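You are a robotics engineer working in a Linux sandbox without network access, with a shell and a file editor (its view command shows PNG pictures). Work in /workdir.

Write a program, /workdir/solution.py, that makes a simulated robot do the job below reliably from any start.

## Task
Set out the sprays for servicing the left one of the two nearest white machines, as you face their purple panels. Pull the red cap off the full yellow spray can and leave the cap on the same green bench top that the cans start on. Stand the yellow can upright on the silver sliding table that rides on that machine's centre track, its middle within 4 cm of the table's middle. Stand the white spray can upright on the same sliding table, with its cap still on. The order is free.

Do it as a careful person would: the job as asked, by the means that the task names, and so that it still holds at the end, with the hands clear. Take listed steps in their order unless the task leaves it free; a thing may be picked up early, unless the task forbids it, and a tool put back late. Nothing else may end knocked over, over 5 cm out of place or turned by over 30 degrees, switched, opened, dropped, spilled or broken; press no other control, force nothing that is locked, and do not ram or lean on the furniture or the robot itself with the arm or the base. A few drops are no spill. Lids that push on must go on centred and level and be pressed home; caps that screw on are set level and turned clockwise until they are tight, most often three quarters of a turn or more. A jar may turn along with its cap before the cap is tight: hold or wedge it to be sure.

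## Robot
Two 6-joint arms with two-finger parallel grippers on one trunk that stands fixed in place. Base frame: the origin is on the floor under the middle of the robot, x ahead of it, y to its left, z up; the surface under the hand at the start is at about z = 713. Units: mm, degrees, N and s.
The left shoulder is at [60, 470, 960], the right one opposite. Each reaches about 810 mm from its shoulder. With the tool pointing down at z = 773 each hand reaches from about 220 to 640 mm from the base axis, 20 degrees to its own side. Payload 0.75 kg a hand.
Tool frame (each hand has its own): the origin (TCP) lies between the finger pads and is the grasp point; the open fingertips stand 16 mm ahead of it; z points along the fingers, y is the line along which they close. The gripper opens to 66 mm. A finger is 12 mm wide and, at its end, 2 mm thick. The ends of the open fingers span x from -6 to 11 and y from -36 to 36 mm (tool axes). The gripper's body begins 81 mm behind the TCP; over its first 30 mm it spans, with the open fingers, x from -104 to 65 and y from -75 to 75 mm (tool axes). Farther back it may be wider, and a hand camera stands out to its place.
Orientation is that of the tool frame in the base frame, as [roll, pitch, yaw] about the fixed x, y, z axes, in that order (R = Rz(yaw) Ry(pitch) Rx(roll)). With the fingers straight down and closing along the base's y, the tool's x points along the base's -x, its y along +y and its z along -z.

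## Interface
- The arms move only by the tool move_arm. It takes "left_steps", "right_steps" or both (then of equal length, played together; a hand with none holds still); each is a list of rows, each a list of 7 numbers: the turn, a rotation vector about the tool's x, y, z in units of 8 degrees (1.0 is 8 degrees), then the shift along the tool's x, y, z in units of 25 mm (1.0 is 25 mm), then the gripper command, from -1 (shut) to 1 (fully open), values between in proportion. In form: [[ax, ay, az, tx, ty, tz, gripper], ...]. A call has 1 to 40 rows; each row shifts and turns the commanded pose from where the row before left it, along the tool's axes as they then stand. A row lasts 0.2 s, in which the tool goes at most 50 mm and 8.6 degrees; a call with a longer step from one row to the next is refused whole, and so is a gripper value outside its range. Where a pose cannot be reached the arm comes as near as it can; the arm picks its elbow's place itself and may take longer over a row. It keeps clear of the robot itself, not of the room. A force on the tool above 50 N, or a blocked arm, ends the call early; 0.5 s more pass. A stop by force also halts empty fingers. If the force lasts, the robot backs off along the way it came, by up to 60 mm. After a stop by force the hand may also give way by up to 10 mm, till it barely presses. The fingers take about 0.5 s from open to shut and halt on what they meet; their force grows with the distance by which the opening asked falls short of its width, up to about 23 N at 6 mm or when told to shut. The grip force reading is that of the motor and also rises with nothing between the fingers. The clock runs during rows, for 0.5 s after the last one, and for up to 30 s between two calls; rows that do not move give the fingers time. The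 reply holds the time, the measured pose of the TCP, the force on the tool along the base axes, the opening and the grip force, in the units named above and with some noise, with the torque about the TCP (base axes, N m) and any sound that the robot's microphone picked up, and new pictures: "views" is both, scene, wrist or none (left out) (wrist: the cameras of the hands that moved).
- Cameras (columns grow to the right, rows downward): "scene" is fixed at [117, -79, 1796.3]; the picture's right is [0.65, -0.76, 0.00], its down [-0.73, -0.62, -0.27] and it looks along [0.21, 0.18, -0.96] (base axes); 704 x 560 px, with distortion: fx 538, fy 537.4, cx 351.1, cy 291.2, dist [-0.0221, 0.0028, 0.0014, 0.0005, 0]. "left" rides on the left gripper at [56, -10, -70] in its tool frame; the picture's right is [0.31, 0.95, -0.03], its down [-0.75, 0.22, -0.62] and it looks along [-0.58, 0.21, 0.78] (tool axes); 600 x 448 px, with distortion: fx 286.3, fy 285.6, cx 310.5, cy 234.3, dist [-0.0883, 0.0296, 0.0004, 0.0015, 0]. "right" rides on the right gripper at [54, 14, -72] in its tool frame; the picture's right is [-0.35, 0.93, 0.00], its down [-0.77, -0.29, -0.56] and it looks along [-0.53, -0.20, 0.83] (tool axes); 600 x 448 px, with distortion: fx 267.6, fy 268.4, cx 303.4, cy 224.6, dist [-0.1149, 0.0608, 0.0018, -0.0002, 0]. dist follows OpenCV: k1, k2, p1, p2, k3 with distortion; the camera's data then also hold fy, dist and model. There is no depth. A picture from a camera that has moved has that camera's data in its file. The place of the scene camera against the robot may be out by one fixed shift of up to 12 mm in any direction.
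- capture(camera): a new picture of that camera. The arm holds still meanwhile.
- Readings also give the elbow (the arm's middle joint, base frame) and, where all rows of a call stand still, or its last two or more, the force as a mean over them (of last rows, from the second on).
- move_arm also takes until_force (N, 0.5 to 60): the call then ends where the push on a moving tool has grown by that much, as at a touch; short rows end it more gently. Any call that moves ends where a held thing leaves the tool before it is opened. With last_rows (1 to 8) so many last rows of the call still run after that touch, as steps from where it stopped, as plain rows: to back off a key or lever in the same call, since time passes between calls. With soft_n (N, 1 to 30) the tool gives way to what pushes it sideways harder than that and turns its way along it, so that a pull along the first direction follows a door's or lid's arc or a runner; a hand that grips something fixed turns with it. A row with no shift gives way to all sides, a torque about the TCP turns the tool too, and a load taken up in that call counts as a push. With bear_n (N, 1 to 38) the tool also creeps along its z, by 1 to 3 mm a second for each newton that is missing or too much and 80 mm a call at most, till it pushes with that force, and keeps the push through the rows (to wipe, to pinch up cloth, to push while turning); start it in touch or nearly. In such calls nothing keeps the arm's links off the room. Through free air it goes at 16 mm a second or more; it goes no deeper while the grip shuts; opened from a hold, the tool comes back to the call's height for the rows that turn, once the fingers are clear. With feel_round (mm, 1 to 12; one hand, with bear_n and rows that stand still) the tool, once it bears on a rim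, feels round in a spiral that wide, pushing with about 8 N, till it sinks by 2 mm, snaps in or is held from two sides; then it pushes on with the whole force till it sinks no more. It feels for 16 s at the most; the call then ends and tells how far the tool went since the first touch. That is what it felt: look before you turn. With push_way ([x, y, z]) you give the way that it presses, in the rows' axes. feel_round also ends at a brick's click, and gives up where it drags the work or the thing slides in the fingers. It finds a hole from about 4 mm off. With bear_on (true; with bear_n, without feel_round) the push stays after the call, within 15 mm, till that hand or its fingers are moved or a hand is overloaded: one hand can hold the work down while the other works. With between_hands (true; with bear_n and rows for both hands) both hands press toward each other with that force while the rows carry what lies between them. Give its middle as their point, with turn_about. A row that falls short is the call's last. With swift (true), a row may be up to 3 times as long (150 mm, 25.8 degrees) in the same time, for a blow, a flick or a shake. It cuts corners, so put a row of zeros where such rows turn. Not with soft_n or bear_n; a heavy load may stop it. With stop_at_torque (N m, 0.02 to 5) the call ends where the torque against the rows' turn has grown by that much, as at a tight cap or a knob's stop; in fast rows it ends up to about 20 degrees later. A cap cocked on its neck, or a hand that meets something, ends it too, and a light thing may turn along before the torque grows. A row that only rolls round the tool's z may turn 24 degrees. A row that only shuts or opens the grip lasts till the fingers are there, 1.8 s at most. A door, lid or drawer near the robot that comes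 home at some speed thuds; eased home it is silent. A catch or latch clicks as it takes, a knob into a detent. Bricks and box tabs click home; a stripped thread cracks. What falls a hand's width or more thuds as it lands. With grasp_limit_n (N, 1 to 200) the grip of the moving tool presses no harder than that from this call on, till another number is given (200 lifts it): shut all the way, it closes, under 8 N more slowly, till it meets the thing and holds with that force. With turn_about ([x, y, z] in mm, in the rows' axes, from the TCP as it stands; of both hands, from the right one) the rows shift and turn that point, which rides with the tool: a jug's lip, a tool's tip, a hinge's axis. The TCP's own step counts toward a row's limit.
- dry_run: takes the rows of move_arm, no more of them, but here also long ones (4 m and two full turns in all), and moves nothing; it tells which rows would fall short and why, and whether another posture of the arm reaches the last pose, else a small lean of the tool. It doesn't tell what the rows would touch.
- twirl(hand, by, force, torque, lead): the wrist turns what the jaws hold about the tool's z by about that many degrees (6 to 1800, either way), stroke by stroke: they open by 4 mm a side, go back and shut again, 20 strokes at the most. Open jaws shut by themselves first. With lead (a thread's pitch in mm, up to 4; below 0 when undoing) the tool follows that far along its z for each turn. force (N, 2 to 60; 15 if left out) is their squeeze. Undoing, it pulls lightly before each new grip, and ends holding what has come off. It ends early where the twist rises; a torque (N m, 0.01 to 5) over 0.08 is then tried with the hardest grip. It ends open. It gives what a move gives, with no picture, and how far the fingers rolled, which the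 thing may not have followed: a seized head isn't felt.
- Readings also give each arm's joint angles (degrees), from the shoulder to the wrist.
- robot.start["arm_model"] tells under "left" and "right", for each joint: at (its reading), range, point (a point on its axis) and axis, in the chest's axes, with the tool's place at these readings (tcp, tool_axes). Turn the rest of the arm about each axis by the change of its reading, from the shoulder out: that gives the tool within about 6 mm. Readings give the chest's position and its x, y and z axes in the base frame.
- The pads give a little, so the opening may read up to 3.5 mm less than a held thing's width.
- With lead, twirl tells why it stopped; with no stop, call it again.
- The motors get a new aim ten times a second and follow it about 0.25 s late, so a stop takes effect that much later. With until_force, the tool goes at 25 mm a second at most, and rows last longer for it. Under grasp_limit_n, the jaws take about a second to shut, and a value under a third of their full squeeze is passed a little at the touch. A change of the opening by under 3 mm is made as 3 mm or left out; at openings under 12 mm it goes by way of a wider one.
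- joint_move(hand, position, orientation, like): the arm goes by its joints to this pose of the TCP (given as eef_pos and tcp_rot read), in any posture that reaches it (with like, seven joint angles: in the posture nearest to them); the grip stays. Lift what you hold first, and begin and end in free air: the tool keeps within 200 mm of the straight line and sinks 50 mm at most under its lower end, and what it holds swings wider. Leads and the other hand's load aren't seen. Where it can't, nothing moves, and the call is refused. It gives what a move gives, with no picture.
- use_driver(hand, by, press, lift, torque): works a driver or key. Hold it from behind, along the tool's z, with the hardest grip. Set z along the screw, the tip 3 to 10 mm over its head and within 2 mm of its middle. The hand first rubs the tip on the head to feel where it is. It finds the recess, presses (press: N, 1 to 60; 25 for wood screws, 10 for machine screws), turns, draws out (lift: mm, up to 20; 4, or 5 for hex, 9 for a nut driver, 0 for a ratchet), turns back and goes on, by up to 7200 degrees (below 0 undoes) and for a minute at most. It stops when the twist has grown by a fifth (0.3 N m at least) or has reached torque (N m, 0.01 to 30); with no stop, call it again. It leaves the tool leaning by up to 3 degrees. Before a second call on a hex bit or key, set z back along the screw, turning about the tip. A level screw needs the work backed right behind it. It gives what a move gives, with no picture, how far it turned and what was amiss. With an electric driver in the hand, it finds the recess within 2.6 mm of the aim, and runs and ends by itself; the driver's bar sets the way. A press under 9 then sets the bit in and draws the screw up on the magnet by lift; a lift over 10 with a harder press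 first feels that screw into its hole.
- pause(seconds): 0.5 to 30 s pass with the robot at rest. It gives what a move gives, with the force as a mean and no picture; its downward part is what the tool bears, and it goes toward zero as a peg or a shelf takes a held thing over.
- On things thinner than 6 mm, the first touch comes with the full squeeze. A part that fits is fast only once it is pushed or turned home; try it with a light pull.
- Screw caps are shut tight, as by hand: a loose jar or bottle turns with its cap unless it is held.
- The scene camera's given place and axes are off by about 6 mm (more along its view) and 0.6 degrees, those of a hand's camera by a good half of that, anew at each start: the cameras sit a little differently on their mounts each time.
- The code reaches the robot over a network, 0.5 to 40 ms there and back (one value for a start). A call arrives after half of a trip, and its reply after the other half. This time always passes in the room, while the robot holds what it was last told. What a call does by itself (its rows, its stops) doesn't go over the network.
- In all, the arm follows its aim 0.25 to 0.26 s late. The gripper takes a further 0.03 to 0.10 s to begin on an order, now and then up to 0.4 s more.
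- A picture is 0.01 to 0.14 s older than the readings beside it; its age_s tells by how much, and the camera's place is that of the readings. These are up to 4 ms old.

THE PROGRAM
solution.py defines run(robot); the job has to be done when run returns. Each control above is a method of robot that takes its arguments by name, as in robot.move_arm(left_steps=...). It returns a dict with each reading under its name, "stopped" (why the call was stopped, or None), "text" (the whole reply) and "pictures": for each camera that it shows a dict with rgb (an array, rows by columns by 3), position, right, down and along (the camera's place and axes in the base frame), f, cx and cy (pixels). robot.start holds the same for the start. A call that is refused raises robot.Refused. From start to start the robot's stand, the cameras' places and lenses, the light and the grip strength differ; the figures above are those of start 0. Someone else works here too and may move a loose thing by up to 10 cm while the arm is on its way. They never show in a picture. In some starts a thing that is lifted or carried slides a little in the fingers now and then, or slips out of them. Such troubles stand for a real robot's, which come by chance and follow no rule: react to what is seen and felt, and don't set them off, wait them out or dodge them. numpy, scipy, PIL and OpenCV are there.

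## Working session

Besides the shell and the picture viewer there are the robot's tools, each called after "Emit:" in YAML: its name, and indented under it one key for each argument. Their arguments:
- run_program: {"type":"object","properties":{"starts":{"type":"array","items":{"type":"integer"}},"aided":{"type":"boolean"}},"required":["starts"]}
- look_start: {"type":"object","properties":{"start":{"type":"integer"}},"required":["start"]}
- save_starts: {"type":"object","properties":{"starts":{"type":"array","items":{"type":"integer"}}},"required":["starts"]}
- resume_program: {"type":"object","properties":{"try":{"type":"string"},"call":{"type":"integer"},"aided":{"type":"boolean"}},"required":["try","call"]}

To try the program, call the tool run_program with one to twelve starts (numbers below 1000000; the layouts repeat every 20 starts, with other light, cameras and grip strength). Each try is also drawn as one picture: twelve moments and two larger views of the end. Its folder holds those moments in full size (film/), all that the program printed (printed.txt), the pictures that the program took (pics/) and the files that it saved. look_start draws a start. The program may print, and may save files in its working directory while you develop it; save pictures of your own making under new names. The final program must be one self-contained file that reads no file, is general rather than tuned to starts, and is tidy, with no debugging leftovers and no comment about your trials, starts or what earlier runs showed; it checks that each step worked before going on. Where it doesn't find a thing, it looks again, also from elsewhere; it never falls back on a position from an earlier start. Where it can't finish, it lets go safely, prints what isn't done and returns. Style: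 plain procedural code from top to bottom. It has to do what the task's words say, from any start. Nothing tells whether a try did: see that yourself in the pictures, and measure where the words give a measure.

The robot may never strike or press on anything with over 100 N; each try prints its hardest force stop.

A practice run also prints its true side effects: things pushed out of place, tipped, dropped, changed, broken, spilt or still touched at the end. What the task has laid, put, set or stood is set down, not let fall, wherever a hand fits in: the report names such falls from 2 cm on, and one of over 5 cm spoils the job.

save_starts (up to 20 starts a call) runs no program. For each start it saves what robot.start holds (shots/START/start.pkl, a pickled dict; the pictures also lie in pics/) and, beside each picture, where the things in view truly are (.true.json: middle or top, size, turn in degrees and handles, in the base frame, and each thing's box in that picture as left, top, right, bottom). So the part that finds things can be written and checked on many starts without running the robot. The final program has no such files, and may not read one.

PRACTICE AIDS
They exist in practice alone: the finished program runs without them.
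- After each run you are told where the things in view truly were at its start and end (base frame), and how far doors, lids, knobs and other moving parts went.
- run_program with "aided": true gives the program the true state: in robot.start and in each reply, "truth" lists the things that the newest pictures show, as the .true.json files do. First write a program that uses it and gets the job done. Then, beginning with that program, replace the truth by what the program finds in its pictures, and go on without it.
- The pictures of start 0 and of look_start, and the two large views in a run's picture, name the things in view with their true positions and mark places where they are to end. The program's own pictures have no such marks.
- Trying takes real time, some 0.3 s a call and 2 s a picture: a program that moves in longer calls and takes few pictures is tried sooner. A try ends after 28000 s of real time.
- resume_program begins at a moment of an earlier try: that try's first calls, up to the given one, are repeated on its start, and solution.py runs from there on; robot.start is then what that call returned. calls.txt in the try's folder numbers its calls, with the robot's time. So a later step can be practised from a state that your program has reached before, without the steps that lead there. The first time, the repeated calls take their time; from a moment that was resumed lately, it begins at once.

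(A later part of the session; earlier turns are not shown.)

```bash
cd /workdir/dev && cat p1.py
```

```text
"""Set out the two spray cans on the sliding table of the left machine.

All places are given in the machine's frame, in mm: the origin is on the bench under the
middle of the table, x runs along the track away from the panel, y to the left and z up.
Each arm calibrates itself against the machine's edges with its own camera. The fingers
are wider apart at their roots than at their tips, so they are lowered over a can from above.
"""
from types import SimpleNamespace

import cv2
import numpy as np
from scipy.ndimage import gaussian_filter1d
from scipy.spatial.transform import Rotation

# The robot. Joints: waist, shoulder, elbow, forearm roll, wrist bend, wrist roll.
HANDS = ("left", "right")
UPPER_ARM, FOREARM, HAND_LENGTH, ELBOW_SET = 305.9, 300.0, 200.0, 11.25
JOINT_LOW = np.array([-175, -104, ELBOW_SET + 8, -175, 6, -175])
JOINT_HIGH = np.array([175, 70, 178, 175, 126, 175])
JOINT_FRICTION = np.array([0.12, 0.25, 0.1, 0.4, 0.2, 0.25])
PARKED = np.array([0, -28, 85, 0, 105, 0])
STAND_FRONT, STAND_TOP = 178, 835
FINGER_MIDDLE, GAP_AT_TCP, GAP_SLOPE = 3.5, 67.7, 0.21
HAND_POINTS = np.array([[x, side * y, z] for side in (-1, 0, 1) for xs, y, z in [
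    ((-2, 9), 36, 16), ((-15, 22), 72, -55), ((-25, 30), 75, -78), ((-25, 30), 75, -105),
    ((45, 70), 30, -62), ((70,), 30, -88), ((-65, -108), 24, -95), ((-112,), 24, -130),
    ((-28, 28), 38, -150), ((-28, 28), 38, -190), ((-25, 25), 35, -225)] for x in xs], float)

# The machine's shape; its scale is measured.
PANEL_FOOT = np.array([-207.3, 0, 57.7])
PANEL_UP = np.array([0.6198, 0, 0.7848])
PANEL_OUT = np.array([-0.7848, 0, 0.6198])
PANEL = (-255.3, 255.3, 0, 127.3)
SCREEN = (-105.4, 45.4, 20.2, 117.4)
TABLE_HALF, TABLE_TOP, TABLE_SLOT = np.array([107, 174]), 203.5, 70.3
BODY_FRONT, BODY_HALF, BODY_TOP, TRACK_SLOT = -224, 285, 168.8, 42.1
STOP_BUTTON = np.array([-174, 205, 141])
GANTRY_FRONT, BENCH_EDGE = 230, -345

# The things: the colour of the outline, where the cap begins and where the red stripe is.
KINDS = {
    "white can": SimpleNamespace(colour="pale", shoulder=0.765, stripe=0.63, capped=True),
    "yellow can": SimpleNamespace(colour="warm", shoulder=0.815, stripe=0.69, capped=True),
    "open can": SimpleNamespace(colour="warm", shoulder=0.815, stripe=0.69, capped=False),
    "red cap": SimpleNamespace(colour="red", shoulder=0.0, stripe=0.5, capped=True),
}
CAP_TO_BODY = 0.975

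# The calibration vector: the machine's scale and its table's slide, the machine's place and
# turn, and for each arm the errors of its base (6), its joints (6) and its camera's mount (6).
ARM_SPREAD = [12, 12, 12, 0.6, 0.6, 0.1, 1.5, 1.5, 1.5, 3, 3, 3, 3, 3, 3, 0.3, 0.3, 0.3]
SPREAD = np.array([0.08, 10, 110, 130, 60, 7] + ARM_SPREAD * 2)
ARM_START = {"left": 6, "right": 24}


class Trouble(Exception):
    """A step did not work."""


# ---------------------------------------------------------------- geometry

def frame(shift=(0, 0, 0), turn=(0, 0, 0)):
    pose = np.eye(4)
    pose[:3, :3] = cv2.Rodrigues(np.radians(np.array(turn, float)))[0]
    pose[:3, 3] = shift
    return pose


def step_between(start, end):
    """The shift and the turn, in the axes of start, that lead to end."""
    step = np.linalg.solve(start, end)
    return np.r_[step[:3, 3], Rotation.from_matrix(step[:3, :3]).as_rotvec(degrees=True)]


def carry_points(pose, points):
    return points @ pose[:3, :3].T + pose[:3, 3]


def raised(pose, height):
    return frame((0, 0, height)) @ pose


def heading(azimuth):
    angle = np.radians(azimuth)
    return np.stack([np.cos(angle), np.sin(angle)], -1)


def hand_pose(xy, z, azimuth, pitch, depth):
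    """The tool pose that has the point (xy, z) between the fingers, depth behind the TCP."""
    return (frame((*xy, z), (0, 0, azimuth)) @ frame(turn=(0, 90 + pitch, 0))
            @ frame((-FINGER_MIDDLE, 0, depth)))


def elbow_frame(q):
    return (frame(turn=(0, 0, q[0])) @ frame(turn=(0, q[1] + ELBOW_SET, 0))
            @ frame((0, 0, UPPER_ARM), (0, q[2] - ELBOW_SET, 0)))


def forward(q):
    """The tool pose, from the shoulder, at these joint angles."""
    return (elbow_frame(q) @ frame((0, 0, FOREARM), (0, 0, q[3])) @ frame(turn=(0, q[4], 0))
            @ frame((0, 0, HAND_LENGTH), (0, 0, q[5])))


def inverse(pose):
    """The joint angles for a tool pose; beyond the arm's reach the elbow comes out straight."""
    wrist = pose[:3, 3] - HAND_LENGTH * pose[:3, 2]
    span = np.linalg.norm(wrist)
    waist = np.degrees(np.arctan2(wrist[1], wrist[0]))
    lean = np.degrees(np.arccos(wrist[2] / span))
    upper, fore = (np.degrees(np.arccos(np.clip((a * a + span * span - b * b) / (2 * a * span), -1, 1)))
                   for a, b in ((UPPER_ARM, FOREARM), (FOREARM, UPPER_ARM)))
    rest = (frame(turn=(0, 0, waist)) @ frame(turn=(0, lean + fore, 0)))[:3, :3].T @ pose[:3, :3]
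    hand = [np.arctan2(rest[1, 2], rest[0, 2]), np.arccos(np.clip(rest[2, 2], -1, 1)),
            np.arctan2(rest[2, 1], -rest[2, 0])]
    return np.r_[waist, lean - upper - ELBOW_SET, upper + fore + ELBOW_SET, np.degrees(hand)]


def robust_fit(residuals, start, prior, spread, noise, rounds=4):
    """Gauss-Newton with a Cauchy loss and a Gaussian prior. Gives the values and their covariance."""
    values = np.array(start, float)
    for _ in range(rounds):
        miss = residuals(values)
        slopes = np.array([(residuals(values + probe) - miss) / probe.sum()
                           for probe in np.diag(1e-4 * spread)]).T
        change = np.zeros(len(values))
        for widen in (4, 2, 1, 1):
            weight = 1 / (noise ** 2 + ((miss + slopes @ change) / widen) ** 2)
            normal = slopes.T @ (slopes * weight[:, None]) + np.diag(spread ** -2.0)
            change = -np.linalg.solve(normal, slopes.T @ (weight * miss) + (values - prior) / spread ** 2)
        values += change
    return values, np.linalg.inv(normal)


# ---------------------------------------------------------------- the calibrated arms

def robot_frame(calibration):
    """The robot's base frame in the machine's."""
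    return np.linalg.inv(frame(calibration[2:5], (0, 0, calibration[5])))


def arm_errors(arm, calibration):
    """The true shoulder frame, the joints' offsets and the camera's true mount."""
    own = calibration[ARM_START[arm.name]:][:18]
    shoulder = robot_frame(calibration) @ frame(arm.shoulder + own[:3], own[3:6])
    return shoulder, own[6:12], arm.mount @ frame(own[12:15], own[15:])


def read_pose(arm, reading):
    pose = frame(np.array(reading[arm.name + "_eef_pos"]) - arm.shoulder)
    pose[:3, :3] = Rotation.from_euler("xyz", reading[arm.name + "_tcp_rot"], degrees=True).as_matrix()
    return pose


def read_joints(arm, reading):
    q = inverse(read_pose(arm, reading))
    if reading[arm.name + "_joint angles"][5] < 0:
        q[3:] = q[3] - 180 * np.sign(q[3]), -q[4], q[5] - 180 * np.sign(q[5])
    return q


def tool_at(arm, q):
    shoulder, offsets, _ = arm.errors
    return shoulder @ forward(q + offsets)


def tool_now(job, arm):
    return tool_at(arm, read_joints(arm, job.reading))


def joints_for(arm, pose):
    shoulder, offsets, _ = arm.errors
    return inverse(np.linalg.solve(shoulder, pose)) - offsets


def camera_pose(view, calibration):
    shoulder, offsets, mount = arm_errors(view.arm, calibration)
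    return shoulder @ forward(view.joints + offsets) @ view.rounding @ mount


def set_calibration(job, calibration, covariance):
    job.calibration, job.covariance, job.scale = calibration, covariance, calibration[0]
    job.table = np.array([calibration[1], 0, TABLE_TOP * job.scale])
    for arm in (job.left, job.right):
        arm.errors = arm_errors(arm, calibration)


# ---------------------------------------------------------------- pictures

def picture_frame(arm, picture):
    pose = frame(np.array(picture["position"]) - arm.shoulder)
    axes = np.array([picture["right"], picture["down"], picture["along"]]).T
    pose[:3, :3] = Rotation.from_matrix(axes).as_matrix()
    return pose


def project(lens, camera, points):
    """Pixels of points seen from one camera pose or from a stack of them."""
    local = (points - camera[..., None, :3, 3]) @ camera[..., :3, :3]
    ahead = np.maximum(local[..., 2], 1)
    x, y = local[..., 0] / ahead, local[..., 1] / ahead
    k1, k2, p1, p2, k3 = lens["dist"]
    square = x * x + y * y
    r = np.minimum(square, 3)
    bulge = 1 + r * (k1 + r * (k2 + r * k3)) + (square > 3)
    return np.stack([(x * bulge + 2 * p1 * x * y + p2 * (r + 2 * x * x)) * lens["f"] + lens["cx"],
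                     (y * bulge + p1 * (r + 2 * y * y) + 2 * p2 * x * y) * lens["fy"] + lens["cy"]], -1)


def sample(image, pixels):
    grid = np.clip(pixels, -9, 9999).astype(np.float32).reshape(-1, pixels.shape[-2], 2)
    return cv2.remap(image, grid, None, cv2.INTER_LINEAR).reshape(pixels.shape[:-1] + image.shape[2:])


def ramp(value, low, high):
    return np.clip((value - low) / (high - low), 0, 1).astype(np.float32)


def unhidden(arm, gap):
    """The part of the hand camera's picture that the fingers leave free."""
    mask = np.ones(arm.lens["rgb"].shape[:2], np.float32)
    for side in (-1, 1):
        corners = np.array([[x, side * (gap / 2 + y), z] for y, z, xs in [
            (-2, 16, (0, 11)), (4, 16, (0, 11)), (4, -58, (-24, 26)), (38, -48, (-24, 26))] for x in xs])
        rim = np.concatenate([np.linspace(a, b, 12) for a in corners for b in corners])
        pixels = np.clip(project(arm.lens, arm.errors[2], rim), -2000, 2000)
        cv2.fillConvexPoly(mask, cv2.convexHull(pixels.astype(np.int32)), 0)
    return mask


def make_view(arm, picture, reading):
    """A white-balanced picture with maps of the colours that matter."""
    image = picture["rgb"].astype(np.float32)
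    smooth = cv2.GaussianBlur(image, (0, 0), 0.8)
    high, low = smooth.max(2), smooth.min(2)
    grey = (low > 0.65 * high) & (high < 245)
    white = np.median(smooth[grey & (high >= np.percentile(high[grey], 80))], 0)
    gains = 1 + (white.mean() / white - 1) * ramp(low, 250, 215)[..., None]
    smooth = smooth * gains + 4
    r, g, b = np.moveaxis(smooth, 2, 0)
    colours = {
        "purple": ramp(b / np.maximum(r, g), 1.1, 1.25) * ramp(r / g, 0.8, 0.95),
        "warm": ramp(r / b, 1.35, 1.7) * ramp(r / g, 0.8, 0.9),
        "red": ramp(r / np.maximum(g, b), 1.25, 1.7),
        "green": ramp(g / r, 1.2, 1.45) * ramp(g / b, 0.7, 0.8),
        "pale": ramp(smooth.min(2) / smooth.max(2), 0.68, 0.8) * ramp(g / white.mean(), 0.3, 0.5),
        "dark": ramp(np.ptp(smooth, axis=2), 20, 12) * ramp(g / white.mean(), 0.55, 0.45),
    }
    joints = read_joints(arm, reading)
    rounding = np.linalg.solve(forward(joints), picture_frame(arm, picture)) @ np.linalg.inv(arm.mount)
    gap = reading[arm.name + "_finger_gap"]
    return SimpleNamespace(arm=arm, image=image * gains, colours=colours, joints=joints,
                           rounding=rounding, gap=gap, free=unhidden(arm, gap))


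def find_edges(view, camera, points, tangents, inside, reach):
    """Seek each model edge across its line, within reach pixels.

    inside names the colour on the right of the tangent, or is "slot" for a thin dark line.
    Gives the pixels found, the normals, and which points were found and which are in sight.
    """
    pixels = project(view.arm.lens, camera, points)
    along = project(view.arm.lens, camera, points + 0.2 * tangents) - pixels
    along /= np.linalg.norm(along, axis=1, keepdims=True) + 1e-9
    normals = np.stack([along[:, 1], -along[:, 0]], 1)
    offsets = np.arange(-reach - 4, reach + 4.1, 0.5)
    lines = pixels[:, None] + offsets[:, None] * normals[:, None]
    profile = np.mean([sample(view.image, lines + k * along[:, None]) for k in (-1.5, -0.5, 0.5, 1.5)], 0)
    light = profile[..., :2].mean(2)
    before, after = light[:, :-16], light[:, 16:]
    if inside == "slot":
        strength = 20 * gaussian_filter1d(light, 3, axis=1, order=2)
        gate = light[:, 8:-8] < 0.85 * np.minimum(before, after)
    else:
        if inside in ("purple", "dark"):
            strength = 6 * gaussian_filter1d(light, 1.6, axis=1, order=1)
        else:
            brightest = profile.max(1, keepdims=True) + 1
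            linear = brightest * (profile / brightest) ** 2.2
            strength = 6 * np.linalg.norm(gaussian_filter1d(linear, 1.6, axis=1, order=1), axis=2)
        colour = sample(view.colours[inside], lines)
        gate = colour[:, 2:-14] * (1 - 0.5 * colour[:, 14:-2])
    mask = np.ones_like(view.free) if inside == "dark" else view.free
    free = sample(mask, lines) > 0.99
    free = free[:, :-16] & free[:, 16:]
    left, middle, right = strength[:, 7:-9], strength[:, 8:-8], strength[:, 9:-7]
    score = np.minimum(middle / (np.maximum(before, after) + 40), 0.6) * gate * free
    score *= (middle >= left) & (middle > right)
    offsets = offsets[8:-8]
    best = np.arange(len(points)), (score * (1 - 0.5 * abs(offsets) / reach)).argmax(1)
    peak = 0.25 * (left - right)[best] / np.minimum((left - 2 * middle + right)[best], -1e-6)
    return SimpleNamespace(pixels=pixels + (offsets[best[1]] + peak)[:, None] * normals, normals=normals,
                           found=score[best] > 0.1, in_sight=free[:, len(offsets) // 2])


def join_edges(parts):
    return SimpleNamespace(**{key: np.concatenate([vars(part)[key] for part in parts]) for key in vars(parts[0])})


def edge_misses(lens, camera, points, edges):
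    """How far, in pixels, each model point lies from the edge found for it (0 where none was)."""
    return np.where(edges.found, ((project(lens, camera, points) - edges.pixels) * edges.normals).sum(1), 0)


def line_points(lines, trim):
    """Points and tangents along straight lines given as (start, end, count)."""
    points, tangents = [], []
    for start, end, count in lines:
        way = np.subtract(end, start) / np.linalg.norm(np.subtract(end, start))
        points.append(np.linspace(start + trim * way, end - trim * way, count))
        tangents.append(np.tile(way, (count, 1)))
    return np.vstack(points), np.vstack(tangents)


# ---------------------------------------------------------------- calibration by the machine

def on_panel(y, up, out=0.0):
    return PANEL_FOOT + up * PANEL_UP + out * PANEL_OUT + (0, y, 0)


def machine_model():
    """The borders of the panel and its screen, then the slots of the track and of the table."""
    y0, y1, v0, v1 = PANEL
    panel = [on_panel(y, v) for y, v in ((y0, v0), (y1, v0), (y1, v1), (y0, v1))]
    y0, y1, v0, v1 = SCREEN
    screen = [on_panel(y, v, 1.4) for y, v in ((y1, v0), (y0, v0), (y0, v1), (y1, v1))]
    lines = [(panel[i], panel[(i + 1) % 4], (26, 10)[i % 2]) for i in range(4)]
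    lines += [(screen[i], screen[(i + 1) % 4], 8) for i in range(4)]
    lines += [((150, y, BODY_TOP), (380, y, BODY_TOP), 8) for y in (-TRACK_SLOT, TRACK_SLOT)]
    lines += [((x, -170, TABLE_TOP), (x, 170, TABLE_TOP), 18) for x in (-TABLE_SLOT, TABLE_SLOT)]
    points, tangents = line_points(lines, 10)
    return SimpleNamespace(points=points, tangents=tangents, slot=points[:, 2] > BODY_TOP - 1,
                           sliding=points[:, 2] > TABLE_TOP - 1)


def machine_points(job, calibration):
    return job.machine.points * calibration[0] + np.outer(job.machine.sliding, (calibration[1], 0, 0))


def finger_model(gap):
    """The outline of both fingertips in the tool frame."""
    lines = []
    for side in (-1, 1):
        a, b, c, d, e = (np.array([x, side * (gap / 2 + y), z]) for x, y, z in [
            (-12.8, 3.15, -24), (0.8, -0.55, 14.1), (10.3, -0.55, 14.1), (10.3, 1.85, 14.1), (18.1, 17.9, -24)])
        lines += [(*ends[::side], count) for ends, count in (((a, b), 12), ((b, c), 4), ((d, e), 12))]
    return line_points(lines, 3)


def camera_doubt(job, view):
    """The expected camera pose, and a square root of the covariance of its shift and turn."""
    camera = camera_pose(view, job.calibration)
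    slopes = np.array([step_between(camera, camera_pose(view, job.calibration + probe)) / probe.sum()
                       for probe in np.diag(1e-3 * SPREAD)]).T
    floor = np.diag([1.5, 1.5, 1.5, 0.25, 0.25, 0.25]) ** 2
    return camera, np.linalg.cholesky(slopes @ job.covariance @ slopes.T + floor)


def guess_cameras(job, view, camera, doubt):
    """Camera poses, in units of the doubt, from which the panel would cover the purple pixels."""
    purple = [on_panel(y, v) for y in (-245, -180, -150, -115, 55, 90, 130, 165, 245) for v in (10, 45, 85, 118)]
    other = [on_panel(y, v) for y in np.linspace(-240, 240, 9) for v in (-12, 140)]
    other += [on_panel(y, v) for y in (-268, -92, -30, 32, 268) for v in (35, 70, 105)]
    points = np.array(purple + other) * job.scale
    guesses = 1.2 * job.random.normal(size=(30000 if doubt[0, 0] > 50 else 5000, 6))
    for blur, jitter in ((8, 0.3), (6, 0.2), (4, 0.1), (3, 0.05), (2, 0.025), (2, 0)):
        steps = guesses @ doubt.T
        cameras = np.tile(np.eye(4), (len(steps), 1, 1))
        cameras[:, :3, 3] = steps[:, :3]
        cameras[:, :3, :3] = Rotation.from_rotvec(steps[:, 3:], degrees=True).as_matrix()
        pixels = project(view.arm.lens, camera @ cameras, points)
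        seen = sample(cv2.GaussianBlur(view.colours["purple"], (0, 0), blur), pixels)
        seen[:, :len(purple)] -= 0.3
        seen[:, len(purple):] *= -1
        score = (seen * sample(view.free, pixels)).sum(1) - 0.1 * (guesses ** 2).sum(1)
        best = guesses[np.argsort(-score)[:100]]
        guesses = np.vstack([best, np.repeat(best, 30, 0) + jitter * job.random.normal(size=(3000, 6))])
    return best[[0, 5, 20, 60]]


def match_machine(job, view):
    """The machine's edges in this view, or None where they can't be told for sure."""
    camera, doubt = camera_doubt(job, view)
    model, points, lens = job.machine, machine_points(job, job.calibration), view.arm.lens
    spread = np.linalg.norm(doubt, axis=1)
    guesses = [np.zeros(6)]
    if spread[:3].max() > 4 or spread[3:].max() > 0.6:
        guesses += list(guess_cameras(job, view, camera, doubt))

    def posed(guess):
        return camera @ frame(*np.split(doubt @ guess, 2))

    best = None
    for guess in guesses:
        for reach in (12, 7, 4, 3):
            edges = join_edges([find_edges(view, posed(guess), points[part], model.tangents[part], inside, reach)
                                for part, inside in ((~model.slot, "purple"), (model.slot, "slot"))])
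            guess, _ = robust_fit(lambda g: edge_misses(lens, posed(g), points, edges),
                                  guess, 0, np.ones(6), reach / 7, 2)
        edges.found &= abs(edge_misses(lens, posed(guess), points, edges)) < 0.8
        crossing = edges.found & (abs(model.tangents[:, 1]) < 0.5)
        enough = max(30 if len(guesses) == 1 else 60, 0.6 * (edges.in_sight & ~model.slot).sum())
        if edges.found.sum() >= enough and crossing.sum() >= 10 and np.linalg.norm(guess) < 7:
            if best is None or edges.found.sum() > best.found.sum():
                best = edges
    return best


def match_fingers(view):
    """The fingertips' outline in this view, or None."""
    points, tangents = finger_model(view.gap)
    arm, shift = view.arm, step_between(view.arm.mount, view.arm.errors[2])[:3]
    for reach in (20, 10, 5, 3):
        edges = find_edges(view, arm.mount @ frame(shift), points, tangents, "dark", reach)
        shift, _ = robust_fit(lambda s: edge_misses(arm.lens, arm.mount @ frame(s), points, edges),
                              shift, 0, np.full(3, 3.0), reach / 7, 2)
    edges.found &= abs(edge_misses(arm.lens, arm.mount @ frame(shift), points, edges)) < 1
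    per_finger = edges.found.reshape(2, -1).sum(1)
    return (arm, points, edges) if per_finger.min() >= 8 and per_finger.sum() >= 32 else None


def recalibrate(job):
    def misses(calibration):
        points = machine_points(job, calibration)
        parts = [edge_misses(view.arm.lens, camera_pose(view, calibration), points, edges)
                 for view, edges in job.machine_sightings]
        parts += [2 * edge_misses(arm.lens, arm_errors(arm, calibration)[2], outline, edges)
                  for arm, outline, edges in job.finger_sightings]
        return np.concatenate(parts)

    calibration = job.calibration
    for _ in range(6):
        worst = np.percentile(abs(misses(calibration)), 99)
        calibration, covariance = robust_fit(misses, calibration, job.prior, SPREAD, max(0.7, worst / 4), 1)
        if worst < 2.8:
            break
    set_calibration(job, calibration, covariance)


def look(job, arm):
    """Take a picture with this hand and refine the calibration by what it shows."""
    view = make_view(arm, job.robot.capture(camera=arm.name)["pictures"][arm.name], job.reading)
    fingers = match_fingers(view) if sum(seen[0] is arm for seen in job.finger_sightings) < 5 else None
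    if fingers:
        job.finger_sightings.append(fingers)
    edges = match_machine(job, view)
    view.matched = edges is not None
    job.views = job.views[-5:] + [view]
    if view.matched:
        job.machine_sightings.append((SimpleNamespace(arm=arm, joints=view.joints, rounding=view.rounding), edges))
        recalibrate(job)
    return view


# ---------------------------------------------------------------- finding the cans

def outline(kind, shape, eye):
    """The outline of an upright can seen from eye (z over its foot): points of the unit cylinder, and tangents."""
    towards = eye[:2] - shape[:2]
    facing = np.degrees(np.arctan2(towards[1], towards[0]))
    half = np.degrees(np.arccos(min(1, shape[2] / np.linalg.norm(towards))))
    heights = np.linspace(0.04, 0.97 if kind.capped else kind.shoulder - 0.03, 36)
    widths = np.where((heights > kind.shoulder) & (kind.shoulder > 0), CAP_TO_BODY, 1)
    points, tangents = [], []
    for side in (-1, 1):
        points.append(np.c_[widths[:, None] * heading(facing + side * half), heights])
        tangents.append(np.tile((0, 0, -side), (len(heights), 1)))
    near, far = facing + np.linspace(-0.8, 0.8, 10) * half, facing + 180 + np.linspace(-0.9, 0.9, 24) * (180 - half)
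    rims = [(near, 1, 0.015, -1)]
    if kind.capped:
        rims.append((far, widths[-1], 1, -1) if eye[2] > shape[3] else (near, widths[-1], 1, 1))
    for angles, width, height, way in rims:
        points.append(np.c_[width * heading(angles), np.full(len(angles), height)])
        tangents.append(np.c_[way * heading(angles + 90), np.zeros(len(angles))])
    return np.vstack(points), np.vstack(tangents)


def on_can(unit, shape, foot):
    """Points of the unit cylinder on one can or many, each given as (x, y, radius, height)."""
    shape = shape[..., None, :]
    return np.concatenate([shape[..., :2] + unit[..., :2] * shape[..., 2:3], foot + unit[..., 2:] * shape[..., 3:]], -1)


def colour_score(job, view, kind, shapes, foot):
    """How well each of these cans would explain the colours in the view."""
    camera = camera_pose(view, job.calibration)
    towards = camera[:2, 3] - shapes[:, :2]
    facing = np.degrees(np.arctan2(towards[:, 1], towards[:, 0]))[:, None]
    top = 1 if kind.capped else kind.shoulder
    levels = np.linspace(0.08, top - 0.05, 6)

    def share(colour, spots):
        angle, width, height = np.array(spots, float).T
        unit = np.concatenate([width[:, None] * heading(facing + angle), (0 * facing + height)[..., None]], -1)
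        pixels = project(view.arm.lens, camera, on_can(unit, shapes, foot))
        free = sample(view.free, pixels)
        return (sample(view.colours[colour], pixels) * free).sum(1) / np.maximum(free.sum(1), 0.7 * len(spots))

    body = [(angle, 1, level) for angle in (-45, 0, 45) for level in levels]
    beside = [(angle, 1.35, level) for angle in (-85, 85) for level in levels]
    beside += [(angle, 1.35, 0) for angle in (-40, 0, 40)]
    if kind.capped:
        body += [(angle, 0.7, 1) for angle in range(0, 360, 60)]
        beside += [(angle, 1.35, 1) for angle in range(120, 241, 30)]
    stripe = np.max([share("red", [(angle, 1, kind.stripe + off) for angle in (-45, -20, 0, 20, 45)])
                     for off in (-0.03, 0, 0.03)], 0)
    score = share(kind.colour, body) - 0.6 * share(kind.colour, beside) + 0.4 * np.minimum(2 * stripe, 1)
    if kind.shoulder > 0:
        score -= share("red", [(0, 1, level) for level in (0.1, 0.25, 0.4, 0.5)])
    if kind.capped:
        red_top = share("red", [(angle, 0.6, 1) for angle in range(0, 360, 90)])
        score -= red_top if kind.colour == "pale" else 1 - red_top
    return score


def fit_can(job, views, kind, shape, foot, spread, lowest=0.0):
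    """Fit the outline above the share lowest of the height.

    Gives the shape, its uncertainty in mm, and the share of the outline that each view bears out.
    """
    cameras = [camera_pose(view, job.calibration) for view in views]
    prior = shape
    for reach in (9, 5, 3):
        sights = []
        for view, camera in zip(views, cameras):
            unit, tangents = outline(kind, shape, camera[:3, 3] - (0, 0, foot))
            used = unit[:, 2] >= lowest
            points = on_can(unit[used], shape, foot)
            zoom = max(1, 0.8 * view.arm.lens["f"] / np.linalg.norm(points - camera[:3, 3], axis=1).min())
            edges = find_edges(view, camera, points, tangents[used], kind.colour, round(reach * min(zoom, 3)))
            sights.append((view.arm.lens, camera, unit[used], zoom, edges))

        def misses(trial):
            return [edge_misses(lens, camera, on_can(unit, trial, foot), edges) / zoom
                    for lens, camera, unit, zoom, edges in sights]

        shape, covariance = robust_fit(lambda trial: np.concatenate(misses(trial)), shape, prior, spread, reach / 6, 2)
    supports = [(edges.found & (abs(miss) < 1.3)).sum() / max(edges.in_sight.sum(), 0.4 * len(miss))
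                for (*_, edges), miss in zip(sights, misses(shape))]
    return shape, np.sqrt(np.trace(covariance)), np.array(supports)


def detect(job, views, thing, area):
    """Seek the thing standing within area (x0, x1, y0, y1); note its place and size if it is there."""
    kind = KINDS[thing.name]
    sizes = [thing.shape[2:]] if thing.measured else [thing.shape[2:] * (1, k) for k in (0.88, 0.94, 1, 1.06, 1.12)]
    shapes = np.array([(x, y, *size) for size in sizes
                       for x in np.arange(area[0], area[1], 6) for y in np.arange(area[2], area[3], 6)])
    score = sum(np.maximum(colour_score(job, view, kind, shapes, thing.foot), 0) for view in views)
    spread = np.array([20, 20, 0.3, 1] if thing.measured else [20, 20, 3, 12])
    best, best_shape = 0, None
    for _ in range(3):
        pick = score.argmax()
        if score[pick] < 0.5:
            break
        shape, doubt, supports = fit_can(job, views, kind, shapes[pick], thing.foot, spread)
        colours = np.array([colour_score(job, view, kind, shape[None], thing.foot)[0] for view in views])
        agree = (supports > 0.5) & (colours > 0.6)
        if agree.sum() >= (1 if thing.measured else 2) and doubt < 3 and (supports + colours) @ agree > best:
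            best, best_shape = (supports + colours) @ agree, shape
        score[np.linalg.norm(shapes - shapes[pick], axis=1) < 15] = -1
    if best_shape is not None:
        thing.shape, thing.found, thing.measured = best_shape, True, True
    return best_shape is not None
```

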